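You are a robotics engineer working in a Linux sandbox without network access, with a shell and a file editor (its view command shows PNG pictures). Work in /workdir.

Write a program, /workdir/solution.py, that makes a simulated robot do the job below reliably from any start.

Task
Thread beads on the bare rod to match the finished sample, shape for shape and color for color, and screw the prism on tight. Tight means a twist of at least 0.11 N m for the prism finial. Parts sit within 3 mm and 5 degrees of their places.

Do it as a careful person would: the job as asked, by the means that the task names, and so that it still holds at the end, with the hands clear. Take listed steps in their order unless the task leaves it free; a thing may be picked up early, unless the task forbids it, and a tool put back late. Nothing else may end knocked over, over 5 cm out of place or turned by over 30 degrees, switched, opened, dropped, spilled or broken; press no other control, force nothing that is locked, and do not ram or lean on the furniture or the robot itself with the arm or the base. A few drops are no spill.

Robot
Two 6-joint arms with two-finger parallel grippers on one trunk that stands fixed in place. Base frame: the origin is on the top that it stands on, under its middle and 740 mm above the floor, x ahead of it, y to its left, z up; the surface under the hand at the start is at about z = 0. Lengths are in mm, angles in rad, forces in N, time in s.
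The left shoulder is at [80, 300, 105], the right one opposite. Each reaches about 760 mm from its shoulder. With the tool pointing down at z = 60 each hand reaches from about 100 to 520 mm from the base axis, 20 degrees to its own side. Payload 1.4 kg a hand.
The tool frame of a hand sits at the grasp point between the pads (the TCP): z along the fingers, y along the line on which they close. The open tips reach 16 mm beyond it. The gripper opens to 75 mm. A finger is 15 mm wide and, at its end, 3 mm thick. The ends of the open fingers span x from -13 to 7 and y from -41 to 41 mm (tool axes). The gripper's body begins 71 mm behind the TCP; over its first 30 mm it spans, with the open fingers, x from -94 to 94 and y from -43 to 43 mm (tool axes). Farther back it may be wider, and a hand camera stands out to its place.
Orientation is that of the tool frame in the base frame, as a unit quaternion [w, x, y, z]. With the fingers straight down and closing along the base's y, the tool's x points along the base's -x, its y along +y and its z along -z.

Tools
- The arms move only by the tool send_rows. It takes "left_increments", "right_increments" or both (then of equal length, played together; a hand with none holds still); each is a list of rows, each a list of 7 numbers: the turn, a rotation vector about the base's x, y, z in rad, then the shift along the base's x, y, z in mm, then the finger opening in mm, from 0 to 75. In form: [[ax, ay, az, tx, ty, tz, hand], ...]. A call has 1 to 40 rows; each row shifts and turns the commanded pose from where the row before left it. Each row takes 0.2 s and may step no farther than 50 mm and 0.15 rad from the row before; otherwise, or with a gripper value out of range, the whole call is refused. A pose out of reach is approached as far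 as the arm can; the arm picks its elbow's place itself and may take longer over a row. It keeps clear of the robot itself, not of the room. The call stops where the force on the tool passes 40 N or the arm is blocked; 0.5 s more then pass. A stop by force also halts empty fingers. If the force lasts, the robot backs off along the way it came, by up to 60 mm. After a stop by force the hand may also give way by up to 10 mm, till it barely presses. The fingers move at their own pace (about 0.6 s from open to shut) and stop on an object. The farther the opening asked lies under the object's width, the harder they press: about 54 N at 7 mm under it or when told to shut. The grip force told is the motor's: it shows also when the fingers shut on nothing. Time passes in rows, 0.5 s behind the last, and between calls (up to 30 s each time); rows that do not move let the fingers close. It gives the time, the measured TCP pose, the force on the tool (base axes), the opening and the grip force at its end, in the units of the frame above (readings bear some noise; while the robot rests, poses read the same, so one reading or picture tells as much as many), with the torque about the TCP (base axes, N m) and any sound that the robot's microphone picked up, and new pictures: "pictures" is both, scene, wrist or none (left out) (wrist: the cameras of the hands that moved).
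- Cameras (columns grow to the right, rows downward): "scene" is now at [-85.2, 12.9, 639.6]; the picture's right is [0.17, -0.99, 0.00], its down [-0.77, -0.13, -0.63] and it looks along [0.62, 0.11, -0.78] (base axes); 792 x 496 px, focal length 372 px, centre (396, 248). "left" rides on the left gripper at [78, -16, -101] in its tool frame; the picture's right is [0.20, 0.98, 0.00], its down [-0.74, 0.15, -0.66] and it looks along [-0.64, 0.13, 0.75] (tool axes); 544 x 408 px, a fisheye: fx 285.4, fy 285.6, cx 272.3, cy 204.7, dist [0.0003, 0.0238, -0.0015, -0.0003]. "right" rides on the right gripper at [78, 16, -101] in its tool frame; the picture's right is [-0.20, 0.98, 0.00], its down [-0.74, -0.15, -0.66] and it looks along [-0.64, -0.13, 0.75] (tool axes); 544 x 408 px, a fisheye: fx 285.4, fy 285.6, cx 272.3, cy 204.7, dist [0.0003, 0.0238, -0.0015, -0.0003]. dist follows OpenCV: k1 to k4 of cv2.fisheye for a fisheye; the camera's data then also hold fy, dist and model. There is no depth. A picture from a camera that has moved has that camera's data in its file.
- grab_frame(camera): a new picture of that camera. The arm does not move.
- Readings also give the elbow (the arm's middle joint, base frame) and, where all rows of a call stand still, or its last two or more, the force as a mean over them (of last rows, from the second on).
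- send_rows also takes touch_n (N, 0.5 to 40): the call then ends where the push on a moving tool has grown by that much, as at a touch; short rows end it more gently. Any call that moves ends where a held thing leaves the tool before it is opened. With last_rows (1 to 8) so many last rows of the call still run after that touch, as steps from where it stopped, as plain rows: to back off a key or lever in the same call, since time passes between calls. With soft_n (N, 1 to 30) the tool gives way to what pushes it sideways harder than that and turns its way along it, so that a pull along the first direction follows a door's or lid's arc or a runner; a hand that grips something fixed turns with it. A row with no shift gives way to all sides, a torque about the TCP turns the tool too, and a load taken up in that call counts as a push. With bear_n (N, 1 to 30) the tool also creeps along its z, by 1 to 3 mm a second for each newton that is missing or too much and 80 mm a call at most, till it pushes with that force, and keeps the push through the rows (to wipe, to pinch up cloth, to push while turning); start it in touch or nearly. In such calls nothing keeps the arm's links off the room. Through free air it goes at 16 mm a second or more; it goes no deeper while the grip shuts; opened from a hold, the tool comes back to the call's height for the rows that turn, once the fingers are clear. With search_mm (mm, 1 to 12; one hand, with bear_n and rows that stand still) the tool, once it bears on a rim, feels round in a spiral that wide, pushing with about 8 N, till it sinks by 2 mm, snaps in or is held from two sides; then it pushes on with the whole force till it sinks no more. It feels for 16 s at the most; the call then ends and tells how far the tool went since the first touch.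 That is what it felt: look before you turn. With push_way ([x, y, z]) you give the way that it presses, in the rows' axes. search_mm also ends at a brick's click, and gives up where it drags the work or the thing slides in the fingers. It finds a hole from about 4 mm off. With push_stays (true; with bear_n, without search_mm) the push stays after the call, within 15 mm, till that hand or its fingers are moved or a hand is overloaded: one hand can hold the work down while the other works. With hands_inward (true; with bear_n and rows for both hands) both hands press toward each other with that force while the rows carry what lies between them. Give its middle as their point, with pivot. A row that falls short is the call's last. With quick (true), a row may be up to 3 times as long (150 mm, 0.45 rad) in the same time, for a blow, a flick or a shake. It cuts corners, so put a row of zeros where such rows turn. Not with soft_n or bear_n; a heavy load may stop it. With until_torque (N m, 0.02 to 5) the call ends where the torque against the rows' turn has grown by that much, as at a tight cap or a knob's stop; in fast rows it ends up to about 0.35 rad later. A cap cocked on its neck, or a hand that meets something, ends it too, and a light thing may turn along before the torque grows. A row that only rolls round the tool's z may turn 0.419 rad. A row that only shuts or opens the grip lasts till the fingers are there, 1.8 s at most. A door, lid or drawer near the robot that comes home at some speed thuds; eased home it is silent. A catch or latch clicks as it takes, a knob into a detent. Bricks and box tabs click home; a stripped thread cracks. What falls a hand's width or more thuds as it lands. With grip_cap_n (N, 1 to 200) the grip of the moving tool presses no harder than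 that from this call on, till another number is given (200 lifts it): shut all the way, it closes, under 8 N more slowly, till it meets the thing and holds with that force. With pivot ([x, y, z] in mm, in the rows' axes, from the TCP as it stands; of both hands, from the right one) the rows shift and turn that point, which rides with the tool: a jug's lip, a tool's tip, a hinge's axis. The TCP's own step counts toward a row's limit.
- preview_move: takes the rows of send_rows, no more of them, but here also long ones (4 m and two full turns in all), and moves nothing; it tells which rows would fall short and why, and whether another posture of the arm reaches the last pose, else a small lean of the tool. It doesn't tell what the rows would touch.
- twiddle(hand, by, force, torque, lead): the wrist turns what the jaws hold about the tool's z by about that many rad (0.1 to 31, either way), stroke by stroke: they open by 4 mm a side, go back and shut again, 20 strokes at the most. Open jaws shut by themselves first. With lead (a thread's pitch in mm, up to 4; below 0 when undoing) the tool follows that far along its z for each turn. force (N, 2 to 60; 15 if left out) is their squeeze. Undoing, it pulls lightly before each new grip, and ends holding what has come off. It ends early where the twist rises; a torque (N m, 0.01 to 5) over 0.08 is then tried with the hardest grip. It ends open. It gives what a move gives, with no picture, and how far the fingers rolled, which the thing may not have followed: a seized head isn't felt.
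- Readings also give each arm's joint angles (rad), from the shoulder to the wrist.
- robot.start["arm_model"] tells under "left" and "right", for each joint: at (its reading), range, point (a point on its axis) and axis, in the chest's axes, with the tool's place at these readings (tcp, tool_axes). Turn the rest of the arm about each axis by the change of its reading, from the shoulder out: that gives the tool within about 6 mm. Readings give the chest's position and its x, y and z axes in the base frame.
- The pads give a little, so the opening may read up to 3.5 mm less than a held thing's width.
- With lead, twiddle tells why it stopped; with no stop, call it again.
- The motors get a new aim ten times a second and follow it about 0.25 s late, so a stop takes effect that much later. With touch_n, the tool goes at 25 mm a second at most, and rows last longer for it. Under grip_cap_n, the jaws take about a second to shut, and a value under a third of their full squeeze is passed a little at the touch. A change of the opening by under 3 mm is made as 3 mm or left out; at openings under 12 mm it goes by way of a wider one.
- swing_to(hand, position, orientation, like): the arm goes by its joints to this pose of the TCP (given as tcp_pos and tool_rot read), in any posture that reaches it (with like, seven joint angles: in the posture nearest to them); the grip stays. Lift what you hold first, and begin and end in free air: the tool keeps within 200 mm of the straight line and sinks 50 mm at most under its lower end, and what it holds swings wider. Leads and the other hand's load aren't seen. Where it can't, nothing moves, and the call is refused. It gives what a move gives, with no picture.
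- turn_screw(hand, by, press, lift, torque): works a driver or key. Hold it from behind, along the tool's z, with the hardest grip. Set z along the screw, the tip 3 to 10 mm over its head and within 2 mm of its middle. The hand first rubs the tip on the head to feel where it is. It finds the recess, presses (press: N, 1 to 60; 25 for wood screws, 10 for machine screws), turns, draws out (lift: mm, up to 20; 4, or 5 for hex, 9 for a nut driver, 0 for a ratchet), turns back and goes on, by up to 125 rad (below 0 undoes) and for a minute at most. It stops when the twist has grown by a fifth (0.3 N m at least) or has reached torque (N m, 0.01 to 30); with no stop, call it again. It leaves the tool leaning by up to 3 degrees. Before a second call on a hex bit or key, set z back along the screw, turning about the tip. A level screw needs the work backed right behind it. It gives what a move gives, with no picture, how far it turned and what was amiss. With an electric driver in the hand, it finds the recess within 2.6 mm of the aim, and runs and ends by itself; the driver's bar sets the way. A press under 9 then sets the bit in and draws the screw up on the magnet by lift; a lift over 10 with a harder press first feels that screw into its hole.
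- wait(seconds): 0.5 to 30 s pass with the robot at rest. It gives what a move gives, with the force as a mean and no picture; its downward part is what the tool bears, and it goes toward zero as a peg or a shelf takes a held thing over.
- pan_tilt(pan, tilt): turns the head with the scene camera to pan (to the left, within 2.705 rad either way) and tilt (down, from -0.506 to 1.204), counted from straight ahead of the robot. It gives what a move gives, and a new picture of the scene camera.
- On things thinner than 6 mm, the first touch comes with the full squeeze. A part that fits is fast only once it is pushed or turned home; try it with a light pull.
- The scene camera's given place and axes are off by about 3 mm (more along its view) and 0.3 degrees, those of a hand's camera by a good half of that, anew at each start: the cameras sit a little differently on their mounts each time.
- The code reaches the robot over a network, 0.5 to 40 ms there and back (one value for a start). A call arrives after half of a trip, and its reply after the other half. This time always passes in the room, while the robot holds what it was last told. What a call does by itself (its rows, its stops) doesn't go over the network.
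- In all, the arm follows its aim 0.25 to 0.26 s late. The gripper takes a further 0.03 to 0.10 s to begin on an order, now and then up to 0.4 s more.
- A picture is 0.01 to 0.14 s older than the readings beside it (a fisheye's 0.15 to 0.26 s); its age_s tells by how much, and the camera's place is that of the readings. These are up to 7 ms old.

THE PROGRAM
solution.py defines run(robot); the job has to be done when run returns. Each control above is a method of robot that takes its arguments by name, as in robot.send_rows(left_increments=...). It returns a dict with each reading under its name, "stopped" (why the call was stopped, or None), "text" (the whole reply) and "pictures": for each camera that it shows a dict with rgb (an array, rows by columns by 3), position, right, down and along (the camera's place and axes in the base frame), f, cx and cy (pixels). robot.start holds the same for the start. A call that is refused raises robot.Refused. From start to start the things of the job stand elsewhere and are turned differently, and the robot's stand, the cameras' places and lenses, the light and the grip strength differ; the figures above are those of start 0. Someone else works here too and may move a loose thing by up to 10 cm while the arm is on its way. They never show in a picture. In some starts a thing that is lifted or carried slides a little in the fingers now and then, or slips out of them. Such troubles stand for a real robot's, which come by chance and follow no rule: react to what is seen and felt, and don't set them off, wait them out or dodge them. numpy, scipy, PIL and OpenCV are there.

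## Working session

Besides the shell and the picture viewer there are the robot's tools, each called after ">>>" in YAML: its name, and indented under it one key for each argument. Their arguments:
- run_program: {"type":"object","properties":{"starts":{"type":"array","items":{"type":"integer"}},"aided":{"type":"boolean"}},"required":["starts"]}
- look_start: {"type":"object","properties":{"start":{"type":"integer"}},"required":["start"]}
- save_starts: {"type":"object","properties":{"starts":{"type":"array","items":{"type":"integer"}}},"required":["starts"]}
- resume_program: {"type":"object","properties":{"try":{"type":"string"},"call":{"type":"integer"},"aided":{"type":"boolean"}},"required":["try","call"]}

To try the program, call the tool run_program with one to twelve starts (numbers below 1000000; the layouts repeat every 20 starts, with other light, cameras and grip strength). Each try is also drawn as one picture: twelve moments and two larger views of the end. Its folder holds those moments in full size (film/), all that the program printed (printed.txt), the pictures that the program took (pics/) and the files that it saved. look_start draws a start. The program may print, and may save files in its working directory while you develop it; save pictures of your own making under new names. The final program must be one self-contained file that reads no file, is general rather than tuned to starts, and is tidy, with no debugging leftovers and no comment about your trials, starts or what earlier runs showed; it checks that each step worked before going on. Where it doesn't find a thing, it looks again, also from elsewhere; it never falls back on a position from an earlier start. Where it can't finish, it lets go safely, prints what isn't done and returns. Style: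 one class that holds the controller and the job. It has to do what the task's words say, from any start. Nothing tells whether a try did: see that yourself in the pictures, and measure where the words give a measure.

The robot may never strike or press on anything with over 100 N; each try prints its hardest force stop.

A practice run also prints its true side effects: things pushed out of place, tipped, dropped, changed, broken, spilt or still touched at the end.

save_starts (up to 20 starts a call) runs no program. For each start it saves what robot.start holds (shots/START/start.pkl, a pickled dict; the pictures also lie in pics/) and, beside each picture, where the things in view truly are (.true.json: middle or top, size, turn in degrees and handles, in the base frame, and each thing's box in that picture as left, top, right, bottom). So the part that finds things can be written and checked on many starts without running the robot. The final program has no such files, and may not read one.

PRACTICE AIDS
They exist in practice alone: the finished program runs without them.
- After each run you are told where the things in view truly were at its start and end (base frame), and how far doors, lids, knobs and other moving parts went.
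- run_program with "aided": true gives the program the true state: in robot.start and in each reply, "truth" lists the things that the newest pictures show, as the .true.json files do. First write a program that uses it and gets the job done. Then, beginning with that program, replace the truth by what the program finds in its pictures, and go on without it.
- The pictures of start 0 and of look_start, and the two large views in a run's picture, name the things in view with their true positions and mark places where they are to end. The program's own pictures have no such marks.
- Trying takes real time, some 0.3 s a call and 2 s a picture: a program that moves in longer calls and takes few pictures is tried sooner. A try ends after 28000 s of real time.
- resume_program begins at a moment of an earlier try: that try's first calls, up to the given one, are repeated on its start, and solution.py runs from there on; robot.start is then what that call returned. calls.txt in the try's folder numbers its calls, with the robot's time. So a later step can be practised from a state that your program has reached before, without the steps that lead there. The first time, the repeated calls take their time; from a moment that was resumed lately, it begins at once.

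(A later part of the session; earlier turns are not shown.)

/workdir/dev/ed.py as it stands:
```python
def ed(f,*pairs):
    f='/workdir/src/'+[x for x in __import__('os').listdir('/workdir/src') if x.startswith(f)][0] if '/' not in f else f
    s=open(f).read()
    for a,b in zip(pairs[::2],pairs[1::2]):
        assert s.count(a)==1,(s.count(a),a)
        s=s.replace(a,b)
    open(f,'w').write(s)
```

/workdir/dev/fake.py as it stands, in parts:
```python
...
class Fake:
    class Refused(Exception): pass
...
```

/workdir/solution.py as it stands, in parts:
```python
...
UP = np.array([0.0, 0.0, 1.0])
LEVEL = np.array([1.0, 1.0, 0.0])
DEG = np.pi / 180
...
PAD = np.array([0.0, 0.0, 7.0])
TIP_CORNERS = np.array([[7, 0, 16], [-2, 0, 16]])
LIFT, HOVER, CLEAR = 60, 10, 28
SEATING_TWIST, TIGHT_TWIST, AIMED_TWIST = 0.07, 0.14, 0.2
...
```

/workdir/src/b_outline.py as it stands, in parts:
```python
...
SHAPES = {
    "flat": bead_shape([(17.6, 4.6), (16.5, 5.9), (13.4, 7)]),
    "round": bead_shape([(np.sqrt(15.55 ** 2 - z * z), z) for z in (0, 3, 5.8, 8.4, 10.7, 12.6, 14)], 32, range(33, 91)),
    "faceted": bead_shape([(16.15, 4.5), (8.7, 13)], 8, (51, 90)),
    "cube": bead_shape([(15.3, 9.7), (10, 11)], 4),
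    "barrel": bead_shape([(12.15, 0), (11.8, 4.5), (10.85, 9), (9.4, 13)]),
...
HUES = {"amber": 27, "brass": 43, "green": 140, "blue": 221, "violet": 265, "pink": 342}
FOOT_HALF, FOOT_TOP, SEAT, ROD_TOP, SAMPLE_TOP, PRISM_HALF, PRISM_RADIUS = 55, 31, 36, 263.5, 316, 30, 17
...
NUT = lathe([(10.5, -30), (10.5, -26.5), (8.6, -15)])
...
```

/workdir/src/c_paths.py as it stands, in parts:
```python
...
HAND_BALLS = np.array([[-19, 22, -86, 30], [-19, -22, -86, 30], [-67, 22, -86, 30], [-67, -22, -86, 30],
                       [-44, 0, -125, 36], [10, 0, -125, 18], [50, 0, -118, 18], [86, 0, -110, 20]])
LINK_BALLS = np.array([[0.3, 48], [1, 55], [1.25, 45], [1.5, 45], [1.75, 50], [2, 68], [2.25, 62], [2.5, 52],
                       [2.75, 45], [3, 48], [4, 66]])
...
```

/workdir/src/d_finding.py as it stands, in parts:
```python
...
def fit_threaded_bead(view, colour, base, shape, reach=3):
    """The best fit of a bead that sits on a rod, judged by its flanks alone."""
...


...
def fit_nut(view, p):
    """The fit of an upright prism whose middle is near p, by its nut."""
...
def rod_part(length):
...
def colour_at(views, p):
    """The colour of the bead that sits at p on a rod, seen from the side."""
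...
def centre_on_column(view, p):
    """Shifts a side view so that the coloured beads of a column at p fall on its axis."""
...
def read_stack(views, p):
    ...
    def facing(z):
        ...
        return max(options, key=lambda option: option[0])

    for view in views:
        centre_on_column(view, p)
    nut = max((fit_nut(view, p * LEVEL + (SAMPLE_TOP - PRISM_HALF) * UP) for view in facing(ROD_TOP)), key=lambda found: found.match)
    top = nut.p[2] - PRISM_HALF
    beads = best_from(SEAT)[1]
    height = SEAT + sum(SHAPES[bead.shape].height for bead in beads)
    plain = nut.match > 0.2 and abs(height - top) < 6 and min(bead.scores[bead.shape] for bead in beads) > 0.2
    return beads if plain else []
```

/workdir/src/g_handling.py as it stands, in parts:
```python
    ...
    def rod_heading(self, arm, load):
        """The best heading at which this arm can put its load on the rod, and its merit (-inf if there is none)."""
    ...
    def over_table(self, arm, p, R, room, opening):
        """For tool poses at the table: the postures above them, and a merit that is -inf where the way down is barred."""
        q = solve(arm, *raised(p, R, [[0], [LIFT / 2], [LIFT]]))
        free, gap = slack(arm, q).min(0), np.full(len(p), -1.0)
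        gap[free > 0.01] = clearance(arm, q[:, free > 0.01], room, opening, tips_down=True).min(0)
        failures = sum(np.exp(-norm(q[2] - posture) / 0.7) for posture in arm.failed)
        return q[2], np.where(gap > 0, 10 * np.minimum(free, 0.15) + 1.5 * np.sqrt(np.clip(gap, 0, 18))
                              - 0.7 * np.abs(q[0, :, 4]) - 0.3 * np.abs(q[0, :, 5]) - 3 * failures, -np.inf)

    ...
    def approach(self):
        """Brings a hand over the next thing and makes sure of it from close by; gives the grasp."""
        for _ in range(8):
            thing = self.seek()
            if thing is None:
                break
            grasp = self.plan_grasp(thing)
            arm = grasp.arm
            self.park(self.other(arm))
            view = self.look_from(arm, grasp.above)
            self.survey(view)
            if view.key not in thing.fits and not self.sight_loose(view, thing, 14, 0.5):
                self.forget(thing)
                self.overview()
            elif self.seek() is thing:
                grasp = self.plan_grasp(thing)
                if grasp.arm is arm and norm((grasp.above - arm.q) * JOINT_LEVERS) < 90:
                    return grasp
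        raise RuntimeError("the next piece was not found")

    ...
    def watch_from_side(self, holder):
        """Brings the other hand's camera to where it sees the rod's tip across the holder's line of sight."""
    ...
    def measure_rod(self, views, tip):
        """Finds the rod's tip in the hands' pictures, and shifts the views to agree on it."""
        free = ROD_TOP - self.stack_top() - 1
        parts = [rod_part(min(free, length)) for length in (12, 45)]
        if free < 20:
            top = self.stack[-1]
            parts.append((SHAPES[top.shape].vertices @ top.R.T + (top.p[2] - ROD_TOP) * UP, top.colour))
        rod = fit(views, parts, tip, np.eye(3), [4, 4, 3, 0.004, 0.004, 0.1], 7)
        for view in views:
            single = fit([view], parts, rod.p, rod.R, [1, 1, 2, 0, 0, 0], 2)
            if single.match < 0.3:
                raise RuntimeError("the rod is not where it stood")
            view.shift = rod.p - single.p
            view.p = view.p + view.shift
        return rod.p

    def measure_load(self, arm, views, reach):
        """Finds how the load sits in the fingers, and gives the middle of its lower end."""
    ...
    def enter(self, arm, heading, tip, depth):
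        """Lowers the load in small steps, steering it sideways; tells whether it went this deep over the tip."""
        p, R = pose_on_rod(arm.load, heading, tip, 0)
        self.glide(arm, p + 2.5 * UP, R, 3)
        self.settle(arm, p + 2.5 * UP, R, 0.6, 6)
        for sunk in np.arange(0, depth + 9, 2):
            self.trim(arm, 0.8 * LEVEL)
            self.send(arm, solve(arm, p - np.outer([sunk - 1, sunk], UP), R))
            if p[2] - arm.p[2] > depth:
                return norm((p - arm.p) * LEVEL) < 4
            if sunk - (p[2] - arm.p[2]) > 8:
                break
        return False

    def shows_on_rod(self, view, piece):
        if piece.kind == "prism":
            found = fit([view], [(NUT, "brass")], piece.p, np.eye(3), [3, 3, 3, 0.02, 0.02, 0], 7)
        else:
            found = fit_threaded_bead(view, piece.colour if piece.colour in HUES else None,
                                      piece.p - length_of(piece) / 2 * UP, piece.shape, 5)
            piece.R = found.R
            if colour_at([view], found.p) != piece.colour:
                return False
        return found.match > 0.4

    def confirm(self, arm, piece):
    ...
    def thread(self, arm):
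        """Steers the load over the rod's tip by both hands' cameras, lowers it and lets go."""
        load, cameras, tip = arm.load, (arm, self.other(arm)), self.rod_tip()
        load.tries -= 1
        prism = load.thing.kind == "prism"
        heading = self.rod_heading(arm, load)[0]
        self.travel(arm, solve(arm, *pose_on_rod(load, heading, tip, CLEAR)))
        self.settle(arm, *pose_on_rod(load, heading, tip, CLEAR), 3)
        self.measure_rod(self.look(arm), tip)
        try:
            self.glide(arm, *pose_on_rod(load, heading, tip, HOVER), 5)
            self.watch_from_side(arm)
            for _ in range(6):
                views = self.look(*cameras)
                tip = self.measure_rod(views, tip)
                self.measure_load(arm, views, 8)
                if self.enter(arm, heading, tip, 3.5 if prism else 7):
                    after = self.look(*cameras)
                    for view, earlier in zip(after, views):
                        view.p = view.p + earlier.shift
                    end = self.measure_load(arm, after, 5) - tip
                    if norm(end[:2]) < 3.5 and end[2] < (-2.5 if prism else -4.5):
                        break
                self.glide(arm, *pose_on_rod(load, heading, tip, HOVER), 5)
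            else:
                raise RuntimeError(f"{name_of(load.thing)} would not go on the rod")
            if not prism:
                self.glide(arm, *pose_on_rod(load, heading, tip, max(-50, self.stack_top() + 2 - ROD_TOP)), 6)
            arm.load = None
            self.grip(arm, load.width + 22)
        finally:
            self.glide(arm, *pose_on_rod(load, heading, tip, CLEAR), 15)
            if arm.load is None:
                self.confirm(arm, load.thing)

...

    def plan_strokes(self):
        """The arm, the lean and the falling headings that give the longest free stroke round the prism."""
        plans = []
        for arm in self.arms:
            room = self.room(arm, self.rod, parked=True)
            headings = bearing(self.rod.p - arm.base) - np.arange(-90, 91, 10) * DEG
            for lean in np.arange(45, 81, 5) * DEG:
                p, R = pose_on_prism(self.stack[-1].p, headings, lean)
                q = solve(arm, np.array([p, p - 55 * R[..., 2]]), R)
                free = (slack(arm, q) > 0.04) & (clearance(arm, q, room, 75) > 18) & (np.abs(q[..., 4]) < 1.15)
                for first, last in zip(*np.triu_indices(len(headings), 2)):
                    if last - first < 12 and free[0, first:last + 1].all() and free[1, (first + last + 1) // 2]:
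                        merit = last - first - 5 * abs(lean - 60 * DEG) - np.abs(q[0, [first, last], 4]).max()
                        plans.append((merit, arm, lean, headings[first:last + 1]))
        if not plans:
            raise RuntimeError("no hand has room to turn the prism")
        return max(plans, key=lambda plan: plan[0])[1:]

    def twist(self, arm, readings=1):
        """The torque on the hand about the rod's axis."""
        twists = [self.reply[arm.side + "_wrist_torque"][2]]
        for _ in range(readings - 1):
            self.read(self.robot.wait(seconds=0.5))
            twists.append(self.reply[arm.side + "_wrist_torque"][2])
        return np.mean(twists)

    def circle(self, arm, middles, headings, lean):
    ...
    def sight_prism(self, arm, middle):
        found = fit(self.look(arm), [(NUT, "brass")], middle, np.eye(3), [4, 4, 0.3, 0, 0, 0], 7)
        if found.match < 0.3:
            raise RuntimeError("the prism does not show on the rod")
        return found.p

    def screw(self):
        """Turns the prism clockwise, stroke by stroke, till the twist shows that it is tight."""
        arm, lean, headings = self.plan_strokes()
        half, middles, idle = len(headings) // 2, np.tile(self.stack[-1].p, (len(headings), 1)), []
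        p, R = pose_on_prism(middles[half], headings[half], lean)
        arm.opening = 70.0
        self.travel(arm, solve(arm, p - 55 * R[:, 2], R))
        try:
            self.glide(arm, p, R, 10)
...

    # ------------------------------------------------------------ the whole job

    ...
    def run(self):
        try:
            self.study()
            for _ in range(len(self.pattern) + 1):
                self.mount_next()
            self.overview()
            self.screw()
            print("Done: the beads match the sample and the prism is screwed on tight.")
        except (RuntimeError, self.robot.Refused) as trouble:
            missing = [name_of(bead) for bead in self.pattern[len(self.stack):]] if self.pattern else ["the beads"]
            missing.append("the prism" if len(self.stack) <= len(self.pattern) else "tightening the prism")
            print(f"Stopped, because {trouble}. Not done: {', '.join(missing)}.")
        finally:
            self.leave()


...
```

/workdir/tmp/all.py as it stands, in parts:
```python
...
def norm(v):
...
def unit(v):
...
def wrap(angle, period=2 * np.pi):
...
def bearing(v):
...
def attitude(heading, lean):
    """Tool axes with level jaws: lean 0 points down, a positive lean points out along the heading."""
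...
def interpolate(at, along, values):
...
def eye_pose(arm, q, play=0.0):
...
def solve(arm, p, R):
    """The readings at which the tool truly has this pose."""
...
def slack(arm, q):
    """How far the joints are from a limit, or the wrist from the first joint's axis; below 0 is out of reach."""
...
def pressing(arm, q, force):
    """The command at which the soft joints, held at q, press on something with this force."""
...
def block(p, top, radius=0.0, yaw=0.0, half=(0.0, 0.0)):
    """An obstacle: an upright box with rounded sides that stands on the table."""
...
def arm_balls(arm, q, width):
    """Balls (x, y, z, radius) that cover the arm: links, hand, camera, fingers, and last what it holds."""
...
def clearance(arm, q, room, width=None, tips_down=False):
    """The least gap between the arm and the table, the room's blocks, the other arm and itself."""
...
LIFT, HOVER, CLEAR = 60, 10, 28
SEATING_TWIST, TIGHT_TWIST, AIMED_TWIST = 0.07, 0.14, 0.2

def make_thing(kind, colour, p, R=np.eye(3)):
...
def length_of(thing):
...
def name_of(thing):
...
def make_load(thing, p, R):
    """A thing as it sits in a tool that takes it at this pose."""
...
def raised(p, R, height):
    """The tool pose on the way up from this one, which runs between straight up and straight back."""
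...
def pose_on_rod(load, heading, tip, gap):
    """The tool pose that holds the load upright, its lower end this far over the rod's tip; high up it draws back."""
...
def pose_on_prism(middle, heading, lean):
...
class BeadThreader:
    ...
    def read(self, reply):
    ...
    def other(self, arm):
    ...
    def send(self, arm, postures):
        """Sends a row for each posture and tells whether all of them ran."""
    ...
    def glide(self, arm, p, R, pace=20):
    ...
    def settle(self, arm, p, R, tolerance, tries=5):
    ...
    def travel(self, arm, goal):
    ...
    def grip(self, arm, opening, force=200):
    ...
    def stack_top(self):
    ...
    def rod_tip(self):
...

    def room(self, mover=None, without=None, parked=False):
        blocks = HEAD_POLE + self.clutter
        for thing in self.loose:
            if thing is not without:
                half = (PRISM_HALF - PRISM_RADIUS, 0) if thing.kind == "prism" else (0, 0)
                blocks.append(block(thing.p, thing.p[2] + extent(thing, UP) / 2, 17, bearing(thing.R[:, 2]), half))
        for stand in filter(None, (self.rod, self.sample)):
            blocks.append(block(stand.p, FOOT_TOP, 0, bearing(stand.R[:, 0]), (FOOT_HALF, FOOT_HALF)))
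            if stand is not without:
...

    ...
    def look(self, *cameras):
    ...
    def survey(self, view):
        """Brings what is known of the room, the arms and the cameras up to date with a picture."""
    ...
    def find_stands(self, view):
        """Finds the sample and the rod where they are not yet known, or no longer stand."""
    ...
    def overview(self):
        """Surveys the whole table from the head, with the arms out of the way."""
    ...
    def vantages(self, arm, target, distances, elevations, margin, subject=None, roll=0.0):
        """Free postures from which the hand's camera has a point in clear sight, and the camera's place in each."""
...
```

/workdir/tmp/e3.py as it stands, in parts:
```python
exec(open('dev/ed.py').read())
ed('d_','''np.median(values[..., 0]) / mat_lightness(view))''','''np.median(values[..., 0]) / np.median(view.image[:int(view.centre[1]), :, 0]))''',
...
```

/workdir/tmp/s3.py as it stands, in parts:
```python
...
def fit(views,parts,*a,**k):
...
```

```bash
cd /workdir && cat > tmp/e4.py <<'E'
exec(open('dev/ed.py').read())
ed('d_','''    for view in views:
        centre_on_column(view, p)
    nut = max((fit_nut(view, p * LEVEL + (SAMPLE_TOP - PRISM_HALF) * UP) for view in facing(ROD_TOP)), key=lambda found: found.match)
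    top = nut.p[2] - PRISM_HALF
''','''    top = SAMPLE_TOP - 2 * PRISM_HALF
    for view in views:
        centre_on_column(view, p)
    for view in facing(top):
        nut = fit_nut(view, p * LEVEL + (top + PRISM_HALF) * UP)
        view.p = view.p + (nut.match > 0.25) * (top + PRISM_HALF - nut.p[2]) * UP
''','''    plain = nut.match > 0.2 and abs(height - top) < 6 and min(bead.scores[bead.shape] for bead in beads) > 0.2
    return beads if plain else []''','''    return beads if abs(height - top) < 5 and min(bead.scores[bead.shape] for bead in beads) > 0.2 else []''')
ed('g_',
'''        free = ROD_TOP - self.stack_top() - 1
        parts = [rod_part(min(free, length)) for length in (12, 45)]
        if free < 20:
            top = self.stack[-1]
            parts.append((SHAPES[top.shape].vertices @ top.R.T + (top.p[2] - ROD_TOP) * UP, top.colour))
        rod = fit(views, parts, tip, np.eye(3), [4, 4, 3, 0.004, 0.004, 0.1], 7)
''','''        free = ROD_TOP - self.stack_top() - 1
        parts = [rod_part(min(free, length)) for length in (12, 45)]
        if free < 20:
            top = self.stack[-1]
            parts = [(SHAPES[top.shape].vertices @ top.R.T + (top.p[2] - ROD_TOP) * UP, top.colour)]
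        rod = fit(views, parts, tip, np.eye(3), [4, 4, 3, 0.004, 0.004, 0.1], 10)
''',
'''            view.p = view.p + view.shift
        return rod.p
''','''            view.p = view.p + view.shift
        return rod.p if free >= 20 else fit(views, [(rod_part(free)[0], None)], rod.p, rod.R, [0.7, 0.7, 0, 0, 0, 0]).p
''',
'''        """Lowers the load in small steps, steering it sideways; tells whether it went this deep over the tip."""''',
'''        """Lowers the load in small steps, steering it sideways, till it is this deep over the tip or goes no farther."""''',
'''        for sunk in np.arange(0, depth + 9, 2):
''','''        for sunk in np.arange(0, 30, 2):
''',
'''            if p[2] - arm.p[2] > depth:
                return norm((p - arm.p) * LEVEL) < 4
            if sunk - (p[2] - arm.p[2]) > 8:
                break
        return False
''','''            if not sunk - 14 + 8 * abs(R[2, 2]) < p[2] - arm.p[2] < depth:
                break

    def slip_on(self, arm, heading, tip):
        """Steers the load onto the rod by both hands' cameras; gives the rod's tip."""
        load, cameras = arm.load, (arm, self.other(arm))
        prism = load.thing.kind == "prism"
        for _ in range(6):
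            views = self.look(*cameras)
            tip = self.measure_rod(views, tip)
            self.measure_load(arm, views, 8)
            self.enter(arm, heading, tip, 5.5 if prism else 7)
            after = self.look(*cameras)
            for view, earlier in zip(after, views):
                view.p = view.p + earlier.shift
            tip = self.measure_rod(after, tip) if prism else tip
            end = self.measure_load(arm, after, 5) - tip
            if norm(end[:2]) < 3.5 and end[2] < (-2.5 if prism else -4.5):
                return tip
            self.glide(arm, *pose_on_rod(load, heading, tip, HOVER), 5)
            caught = self.settle(arm, *pose_on_rod(load, heading, tip, HOVER), 3, 2) > HOVER
            if caught and norm(end[:2]) < 3.5:
                arm.lead *= 0.3
                self.glide(arm, *pose_on_rod(load, heading, tip, -10), 3)
                return tip
        raise RuntimeError(f"{name_of(load.thing)} would not go on the rod")
''',
'''            found = fit([view], [(NUT, "brass")], piece.p, np.eye(3), [3, 3, 3, 0.02, 0.02, 0], 7)
        else:
            found = fit_threaded_bead(view, piece.colour if piece.colour in HUES else None,
                                      piece.p - length_of(piece) / 2 * UP, piece.shape, 5)
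            piece.R = found.R
            if colour_at([view], found.p) != piece.colour:
                return False
        return found.match > 0.4
''','''            return fit_nut(view, piece.p + 3 * UP).match > 0.35
        base, cue = piece.p - length_of(piece) / 2 * UP, piece.colour if piece.colour in HUES else None
        found = fit_threaded_bead(view, cue, base, piece.shape, 5)
        piece.R = found.R
        return found.match > 0.4 and colour_at([view], found.p) == piece.colour
''',
'''        """Steers the load over the rod's tip by both hands' cameras, lowers it and lets go."""
        load, cameras, tip = arm.load, (arm, self.other(arm)), self.rod_tip()
        load.tries -= 1
        prism = load.thing.kind == "prism"
''','''        """Brings the load to the rod, puts it on and lets go."""
        load, tip = arm.load, self.rod_tip()
        load.tries -= 1
''',
'''            self.watch_from_side(arm)
            for _ in range(6):
                views = self.look(*cameras)
                tip = self.measure_rod(views, tip)
                self.measure_load(arm, views, 8)
                if self.enter(arm, heading, tip, 3.5 if prism else 7):
                    after = self.look(*cameras)
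                    for view, earlier in zip(after, views):
                        view.p = view.p + earlier.shift
                    end = self.measure_load(arm, after, 5) - tip
                    if norm(end[:2]) < 3.5 and end[2] < (-2.5 if prism else -4.5):
                        break
                self.glide(arm, *pose_on_rod(load, heading, tip, HOVER), 5)
            else:
                raise RuntimeError(f"{name_of(load.thing)} would not go on the rod")
            if not prism:
''','''            self.settle(arm, *pose_on_rod(load, heading, tip, HOVER), 3, 2)
            self.watch_from_side(arm)
            tip = self.slip_on(arm, heading, tip)
            if load.thing.kind == "bead":
''',
'''- 3 * failures''','''- 5 * failures''',
'''        found = fit(self.look(arm), [(NUT, "brass")], middle, np.eye(3), [4, 4, 0.3, 0, 0, 0], 7)
''','''        found = fit_nut(*self.look(arm), middle)
''')
s=open('src/g_handling.py').read()
a,b=s.index('    def plan_strokes'),s.index('    def twist')
s=s[:a]+'''    def plan_strokes(self, arm):
        """The merit, the lean and the falling headings of this arm's longest free stroke round the prism, or None."""
        room, plans = self.room(arm, self.rod, parked=True), []
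        headings = bearing(self.rod.p - arm.base) - np.arange(-90, 91, 10) * DEG
        for lean in np.arange(45, 81, 5) * DEG:
            p, R = pose_on_prism(self.stack[-1].p, headings, lean)
            q = solve(arm, np.array([p, p - 55 * R[..., 2]]), R)
            free = (slack(arm, q) > 0.04) & (clearance(arm, q, room, 75) > 18) & (np.abs(q[..., 4]) < 1.15)
            for first, last in zip(*np.triu_indices(len(headings), 2)):
                if last - first < 12 and free[0, first:last + 1].all() and free[1, (first + last + 1) // 2]:
                    merit = last - first - 5 * abs(lean - 60 * DEG) - np.abs(q[0, [first, last], 4]).max()
                    plans.append(SimpleNamespace(arm=arm, merit=merit, lean=lean, headings=headings[first:last + 1],
                                                 postures=q[:, first:last + 1].reshape(-1, 6)))
        return max(plans, key=lambda plan: plan.merit, default=None)

    def plan_hold(self, strokes):
        """The best pose in which the other hand presses its fingertips on the foot, clear of the strokes, or None."""
        arm, uniform, count = self.other(strokes.arm), self.random.uniform, 3000
        room = self.room(arm, foot_top=FOOT_TOP - 20)
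        room.balls = arm_balls(strokes.arm, strokes.postures[::2], 75)[:, :len(LINK_BALLS) + len(HAND_BALLS)].reshape(-1, 4)
        R = attitude(bearing(self.rod.p - arm.base) + uniform(-1.5, 1.5, count), uniform(0, 55, count) * DEG)
        spots = uniform(-FOOT_HALF, FOOT_HALF, (count, 3)) * LEVEL
        inside = (np.abs(spots) + 15 * np.abs(R[..., 1] @ self.rod.R)).max(1) < FOOT_HALF - 8
        spots, R = spots[inside] @ self.rod.R.T, R[inside]
        p = self.rod.p + spots - R @ TIP_CORNERS[0]
        above, merit = self.over_table(arm, p, R, room, 30)
        best = np.argmax(merit - norm(spots) / 15)
        return SimpleNamespace(arm=arm, p=p[best], R=R[best], above=above[best]) if merit[best] > -np.inf else None

    def hold_foot(self, hold):
        """Presses on the foot, which would otherwise turn along before the prism is tight."""
        arm = hold.arm
        arm.opening = 30.0
        self.travel(arm, hold.above)
        self.glide(arm, hold.p + 6 * UP, hold.R, 10)
        self.settle(arm, hold.p + 6 * UP, hold.R, 1.5, 3)
        q = solve(arm, hold.p, hold.R)
        self.send(arm, [pressing(arm, q, -force * UP) for force in np.linspace(0, HOLDING_FORCE, 12)])
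        if norm(arm.p - hold.p) > 12:
            raise RuntimeError("the fingertips did not come to rest on the foot")

'''+s[b:]
a,b=s.index('    def screw'),s.index('    # ------------------------------------------------------------ the whole job')
s=s[:a]+'''    def stroke(self, plan, middles, idle):
        """Grips the prism, turns it in small steps while feeling its twist, and lets go."""
        arm, headings = plan.arm, plan.headings
        self.grip(arm, 0)
        if not 24 < arm.width < 38:
            raise RuntimeError("the fingers did not get hold of the prism")
        step, twists = 0.0, [0]
        while step < len(headings) - 1 and not self.tight:
            step += 0.4 if twists[-1] > SEATING_TWIST else 1
            *middle, heading, zero = interpolate(step, np.arange(len(headings)), np.c_[middles, headings, idle])
            self.circle(arm, np.array(middle), heading, plan.lean)
            twists.append(self.twist(arm, 5 if self.twist(arm) - zero > SEATING_TWIST else 1) - zero)
            self.tight = twists[-1] > AIMED_TWIST or min(twists[-8:]) > TIGHT_TWIST
        self.grip(arm, 70)

    def turn_prism(self, plan):
        """Turns the prism clockwise, stroke by stroke, till the twist shows that it is tight."""
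        arm, lean, headings = plan.arm, plan.lean, plan.headings
        half, middles, idle = len(headings) // 2, np.tile(self.stack[-1].p + 4 * UP, (len(headings), 1)), []
        p, R = pose_on_prism(middles[half], headings[half], lean)
        arm.opening = 70.0
        self.travel(arm, solve(arm, p - 55 * R[:, 2], R))
        try:
            self.glide(arm, p, R, 10)
            self.circle(arm, middles[half::-1], headings[half::-1], lean)
            for i, heading in enumerate(headings):
                self.circle(arm, middles[i], heading, lean)
                idle.append(self.twist(arm, 3))
                middles[i:] = self.sight_prism(arm, middles[i])
            idle = np.polyval(np.polyfit(headings[1:], idle[1:], 1), headings)
            middles = np.vander(headings, 3) @ np.polyfit(headings, middles, 2)
            for _ in range(int(9 * 2 * np.pi / np.ptp(headings))):
                self.circle(arm, middles[::-1], headings[::-1], lean)
                middles += self.sight_prism(arm, middles[0]) - middles[0]
                self.settle(arm, *pose_on_prism(middles[0], headings[0], lean), 1.2, 3)
                self.stroke(plan, middles, idle)
                if self.tight:
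                    return
            raise RuntimeError("the prism does not get tight")
        finally:
            self.grip(arm, 70)
            here = np.argmin(np.abs(wrap(headings - bearing(arm.R[:, 2]))))
            way = np.linspace(here, half, abs(half - here) + 1).astype(int)
            self.circle(arm, middles[way], headings[way], lean)
            self.glide(arm, p - 55 * R[:, 2], R, 10)

    def screw(self):
        """Screws the prism tight with one hand while the other holds the foot."""
        self.overview()
        plans = [(plan, self.plan_hold(plan)) for plan in map(self.plan_strokes, self.arms) if plan]
        plans = [(plan, hold) for plan, hold in plans if hold]
        if not plans:
            raise RuntimeError("the hands have no room to hold the foot and turn the prism")
        plan, hold = max(plans, key=lambda pair: pair[0].merit)
        try:
            self.hold_foot(hold)
            self.turn_prism(plan)
        finally:
            if norm(hold.arm.p - hold.p) < LIFT / 2:
                self.send(hold.arm, [pressing(hold.arm, hold.arm.q, -force * UP) for force in np.linspace(HOLDING_FORCE, 0, 8)])
                self.glide(hold.arm, *raised(hold.p, hold.R, LIFT), 10)

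'''+s[b:]
s=s.replace('''            self.overview()
            self.screw()''','''            self.screw()''')
open('src/g_handling.py','w').write(s)
ed('f_','def room(self, mover=None, without=None, parked=False):','def room(self, mover=None, without=None, parked=False, foot_top=FOOT_TOP):',
'block(stand.p, FOOT_TOP, 0,','block(stand.p, foot_top, 0,',
'SEATING_TWIST,','HOLDING_FORCE = 12\nSEATING_TWIST,')
E
python3 tmp/e4.py; python3 tmp/s3.py runs/018_start22 runs/020_start[278]
cat > tmp/plan2.py <<'E'
exec(open('dev/fake.py').read())
for s in (map(int,sys.argv[1:]) if sys.argv[1:] else range(20)):
    f=Fake(s); j=BeadThreader(f); t0=time.time(); v,=j.look(j.head); j.find_stands(v); j.survey(v); out=[]
    for a in j.arms:
        for lean,kind in((42,'bead'),(70,'prism'),(95,'prism')):
            th=make_thing(kind,'blue',np.zeros(3)); th.shape='round'; R=attitude(0,lean*DEG); load=make_load(th,-R@PAD,R)
            h,m=j.rod_heading(a,load); o=j.other(a); o.q=o.parked
            if m==-np.inf: out.append(a.side[0]+'-'); continue
            a.q=solve(a,*pose_on_rod(load,h,j.rod_tip(),HOVER)); a.load=load; a.width=30; tip=j.rod_tip()
            q,eyes=j.vantages(o,tip,(170,400),(2,18),25,j.rod); a.load=None
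            if len(q):
                along=unit((eyes-tip)*LEVEL)@unit((eye_pose(a,a.q)[0]-tip)*LEVEL); i=np.argmin(norm(eyes-tip)+300*(along-.15)**2)
                out.append(f'{a.side[0]}{len(q)}:{norm(eyes[i]-tip):.0f}/{np.arccos(along[i])/DEG:.0f}')
            else: out.append(a.side[0]+'NONE')
    j.stack=[SimpleNamespace(kind='bead',shape='cube')]*10+[make_thing('prism','brass',j.rod.p*LEVEL+286*UP)]; j.loose=[t for t in j.loose if (t.colour,t.shape) in(('green','round'),('amber','barrel'))]
    for a in j.arms:
        p=j.plan_strokes(a); h=p and j.plan_hold(p)
        out.append(f'| {a.side[0]} '+(f'{np.ptp(p.headings)/DEG:.0f}' if p else '-')+(f' r{norm((h.p+h.R@TIP_CORNERS[0]-j.rod.p)):.0f} l{np.arccos(-h.R[2,2])/DEG:.0f} g{clearance(h.arm,solve(h.arm,h.p,h.R),j.room(h.arm,parked=True,foot_top=11),30,True):.0f}' if h else ' NOHOLD'))
    print(s,j.rod.p[:2].round(),' '.join(out))
E
(python3 tmp/plan2.py 0 1 2 3 4 5 6 7 8 9 > tmp/p1.txt 2>&1 & python3 tmp/plan2.py 10 11 12 13 14 15 16 17 18 19 > tmp/p2.txt 2>&1; wait); cat tmp/p1.txt tmp/p2.txt
```

```text
start22 6 nut 0.47 261.5 nut 0.41 256.9 fl.bla82/82 ro.vio74/20 fl.whi39/39 fa.blu71/15 cu.amb81/53 ba.gre77/25 fl.whi45/45 ro.pin72/34 cu.blu79/40 fa.vio60/0 2
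start2 6 nut 0.34 265.4 nut 0.50 256.9 fl.bla70/70 fa.vio51/0 fl.vio26/6 fa.blu45/17 cu.amb81/45 ba.gre84/33 fl.whi58/58 ro.pin71/28 cu.blu77/38 fl.vio65/26 fl.vio39/14 4
start7 6 nut 0.41 266.3 nut 0.43 256.6 fl.bla56/56 ro.vio66/14 fl.whi46/46 fa.blu81/37 cu.amb79/37 ba.gre81/36 fl.whi38/38 ro.pin74/30 cu.blu78/44 fa.vio67/24 1
start8 6 nut 0.55 258.4 nut 0.48 256.7 fl.bla53/53 ro.vio46/9 fl.whi33/33 fa.blu63/24 cu.amb83/45 ba.gre88/39 fl.whi41/41 ro.pin77/27 cu.blu79/44 fa.vio70/26 1
0 [256.  45.] l200:221/84 l214:220/83 l175:206/87 r66:224/88 r79:205/86 r76:208/81 | l 100 r39 l52 g18 | r 110 r40 l50 g15
1 [318.   8.] l203:211/84 l212:209/86 l214:212/80 r189:221/84 r179:210/90 r207:212/82 | l 110 r39 l52 g16 | r 110 r38 l50 g16
2 [346. -15.] l201:211/78 l206:209/80 l207:214/85 r241:221/78 r237:210/84 r272:208/86 | l 110 r29 l52 g11 | r 110 r34 l54 g16
3 [153. -72.] l24:199/135 l21:212/151 l18:184/152 r169:222/99 r190:210/126 r- | l 100 r29 l54 g11 | r 80 r47 l45 g18
4 [ 288. -181.] l- l33:181/101 l25:212/98 r326:208/92 r224:215/94 r260:208/87 | l 100 r31 l55 g14 | r 80 r41 l52 g21
5 [ 389. -171.] l- l73:221/87 l97:204/84 r305:216/80 r282:212/84 r281:210/87 | l 100 NOHOLD | r 100 r40 l52 g19
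6 [271.  47.] l215:221/80 l229:207/90 l197:206/88 r84:224/84 r89:210/79 r83:204/86 | l 100 r39 l52 g18 | r 110 r41 l53 g22
7 [361.  74.] l314:211/74 l324:207/82 l325:214/81 r- r168:206/94 r143:203/90 | l 110 r39 l55 g19 | r 100 r40 l52 g17
8 [379.  61.] l309:219/80 l322:207/80 l321:206/89 r- r191:206/91 r185:216/84 | l 110 r42 l54 g16 | r 100 r33 l54 g15
9 [335.  23.] l241:211/80 l247:209/82 l254:212/76 r186:221/80 r177:210/86 r201:208/89 | l 110 r37 l55 g16 | r 110 r40 l52 g16
10 [331. 379.] l69:258/52 l61:238/54 l71:263/70 r- r- r26:204/72 | l 100 NOHOLD | r - NOHOLD
11 [299.  42.] l238:211/88 l241:209/90 l250:198/89 r122:221/88 r120:211/79 r117:212/86 | l 100 r37 l55 g18 | r 110 r38 l54 g20
12 [ 215. -107.] l25:199/127 l21:212/128 l21:214/118 r248:210/90 r257:220/80 r- | l 110 r47 l51 g22 | r 80 r43 l50 g17
13 [345.   3.] l228:211/78 l227:209/81 l232:214/86 r219:221/78 r218:210/84 r239:208/87 | l 110 r40 l54 g18 | r 110 r44 l55 g19
14 [312.  75.] l286:211/83 l306:209/86 l281:206/87 r93:224/87 r84:210/89 r87:212/82 | l 100 r32 l53 g15 | r 100 r40 l50 g16
15 [340.   8.] l230:211/79 l227:209/82 l236:212/75 r211:221/79 r207:210/85 r227:208/88 | l 110 r37 l55 g17 | r 110 r38 l54 g18
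16 [315. -32.] l133:211/84 l153:209/87 l155:212/80 r236:221/84 r242:210/90 r270:212/83 | l 110 r39 l52 g19 | r 100 r44 l52 g19
17 [465. -28.] l- l275:207/92 l298:204/80 r- r288:216/76 r292:208/81 | l 100 r33 l53 g14 | r 100 r38 l52 g17
18 [286.   7.] l155:200/96 l191:207/87 l185:198/92 r165:224/81 r153:211/83 r166:204/83 | l 100 r40 l54 g17 | r 110 r40 l50 g18
19 [311. -19.] l147:211/85 l172:209/88 l168:205/83 r217:221/85 r219:213/73 r241:212/84 | l 110 r48 l48 g20 | r 110 r34 l54 g16
```

```bash
cd /workdir && ls && wc -l src/* && ls runs | tail -20 && cat dev/mk.sh && cat dev/hooks_base.py && cat dev/hooks.py | tail -5 && cat dev/z_dev.py
```

```text
__pycache__
dev
pics
runs
shots
solution.py
src
start0
tmp
  205 src/a_geometry.py
  152 src/b_outline.py
  100 src/c_paths.py
  225 src/d_finding.py
   72 src/e_calibration.py
  447 src/f_job.py
  491 src/g_handling.py
 1692 total
016_start13
017_start0
017_start1
017_start13
018_start22
018_start27
018_start29
018_start38
019_start24
019_start26
019_start28
019_start35
020_start0
020_start13
020_start2
020_start3
020_start4
020_start6
020_start7
020_start8
#!/bin/sh
# mk.sh dev | final
cd /workdir; cat src/[a-y]_*.py > solution.py
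[ "$1" = final ] || cat dev/z_dev.py >> solution.py
python3 -m py_compile solution.py
def _n(j): return f'[{j.robot.n}]'
_wrap('approach', after=lambda j, g: P(_n(j), 'APPROACH', name_of(g.load.thing), g.load.thing.p, 'tilt', round(np.arccos(min(1, abs(g.load.thing.R[2, 2]))) / DEG), g.arm.side, 'lean', round(g.load.lean / DEG), 'merit', round(g.merit, 1), 'relay' * (not g.load.tries)))
_wrap('settle', after=lambda j, r, arm, p, *a: P(_n(j), '  settle', arm.p - p))
_wrap('take', after=lambda j, r, g: P(_n(j), 'TAKEN width', g.arm.width, round(g.load.width, 1), g.arm.load.p))
_wrap('put_down', after=lambda j, r, a: P(_n(j), 'PUT', j.loose[-1].p))
_wrap('measure_rod', after=lambda j, r, views, tip: P(_n(j), '  rod', r, r - tip, [v.shift for v in views], 'm', _M[-len(views):]))
_wrap('measure_load', after=lambda j, r, arm, *a: P(_n(j), '  load', arm.load.p, (arm.R @ arm.load.R[:, 2]) / DEG * LEVEL, 'end', r, 'm', _M[-1]))
_wrap('enter', after=lambda j, r, arm, h, tip, d: P(_n(j), 'ENTER', r, arm.p - pose_on_rod(arm.load, h, tip, 0)[0], 'h', round(h / DEG)))
_wrap('shows_on_rod', after=lambda j, r, v, piece: P(_n(j), '  SHOWS', r, _M[-1]))
_wrap('sight_prism', after=lambda j, r, arm, m: P(_n(j), '  nut', r, 'm', _M[-1]))
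_wrap('plan_strokes', after=lambda j, r: P(_n(j), 'STROKES', r[0].side, r[1] / DEG, r[2] / DEG))
_wrap('twist', after=lambda j, r, arm, n=1: n > 1 and P(_n(j), '  twist', round(r, 3), round(bearing(arm.R[:, 2]) / DEG)))
for _f in ('thread', 'mount_next', 'travel', 'send', 'plan_grasp', 'overview', 'watch_from_side', 'screw', 'circle'): _wrap(_f)
_wrap('mount_next', after=lambda j, r: (P(_n(j), 'MOUNTED', len(j.stack)), _dump(j, 'mark')))
_M, _fit = [], fit
def fit(*a, **k):
    r = _fit(*a, **k); _M.append(round(float(r.match), 2)); del _M[:-5]; return r
exec(open('/workdir/dev/hooks_base.py').read())
def main(r): BeadThreader(r).run()


import pickle, time, os, traceback, copy
np.set_printoptions(precision=1, suppress=True, linewidth=170)
_OUT = open('out.txt', 'a')
def P(*a): print(*a, file=_OUT, flush=True)
class _Robot:
    def __init__(s, r): s.r, s.start, s.Refused, s.n, s.log, s.T = r, r.start, r.Refused, 0, [], {}; s.keep(r.start)
    def keep(s, o):
        seen = {}
        for t in o.get('truth') or []: seen.setdefault(t['name'], []).append(t)
        s.T.update(seen)
    def __getattr__(s, name):
        def call(**k):
            o = getattr(s.r, name)(**k); s.n += 1; s.keep(o)
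            s.pics = {**s.__dict__.get('pics', {}), **(o.get('pictures') or {})}
            s.log.append((name, k, {a: (b if a != 'pictures' else list(b)) for a, b in o.items()}))
            ex = [l for l in o['text'].split('\n') if not l.startswith(('right_', 'left_', 'chest', 'head', 't:', 'left joints', 'right joints', 'taken', 'picture', 'waited'))]
            if ex and name != 'grab_frame': P(f'  [{s.n}] TEXT', ex)
            return o
        return call
def _state(j): return {k: v for k, v in j.__dict__.items() if k not in ('robot', 'reply')}
def _wrap(name, before=None, after=None):
    f = getattr(BeadThreader, name, None)
    if f is None: return
    def g(j, *a, **k):
        if before: before(j, *a, **k)
        try: r = f(j, *a, **k)
        except RuntimeError as e:
            if not getattr(e, 'told', 0): e.told = 1; P(f'  [{j.robot.n}] !! {name}: {e}')
            raise
        if after: after(j, r, *a, **k)
        return r
    setattr(BeadThreader, name, g)
def _dump(j, tag, **extra):
    os.makedirs('st', exist_ok=True); pickle.dump(dict(state=_state(j), truth=j.robot.T, reply={k: v for k, v in j.reply.items() if k != 'pictures'}, **extra), open(f'st/{j.robot.n:04d}_{tag}.pkl', 'wb'))
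def _looked(j, views, *c):
    _dump(j, 'look', views=[{k: v for k, v in vars(w).items() if k != 'image'} for w in views], png=[cv2.imencode('.png', j.robot.pics[w.camera.side]['rgb'])[1] for w in views])
_wrap('look', after=_looked)
def _surveyed(j, r, view):
    res = []
    for t in [j.rod, j.sample] + j.loose:
        for (k, dz), s in t.sights.items():
            if k == view.key: res.append(norm(unit(t.p + s.offset - view.p) @ view.R - s.way) * view.f[0])
    P(f'[{j.robot.n}] t={j.reply["t"]:.0f} survey {view.camera.side} eye {view.p.round()} n={len(res)} res {np.sort(res)[::-1][:3]} med {np.median(res) if res else 0:.2f} loose {len(j.loose)} former {len(j.former)}')
_wrap('survey', after=_surveyed)
def _studied(j, r):
    P('pattern', [(b.colour, b.shape, round(float(np.diff(sorted(list(b.scores.values()) + [0])[-2:])[0]), 2)) for b in j.pattern])
    P('loose', [(t.colour, t.shape, t.p.round().tolist()[:2], t.faith) for t in j.loose]); _dump(j, 'mark')
_wrap('study', after=_studied)
exec(open('/workdir/dev/hooks.py').read())
def run(robot):
    r = _Robot(robot); t0 = time.time()
    try: main(r)
    except Exception: P(traceback.format_exc()); print(traceback.format_exc()[-600:])
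    finally:
        pickle.dump(r.log, open('log.pkl', 'wb')); P('calls', r.n, 'real', round(time.time() - t0), 'cpu', round(time.process_time()))
```

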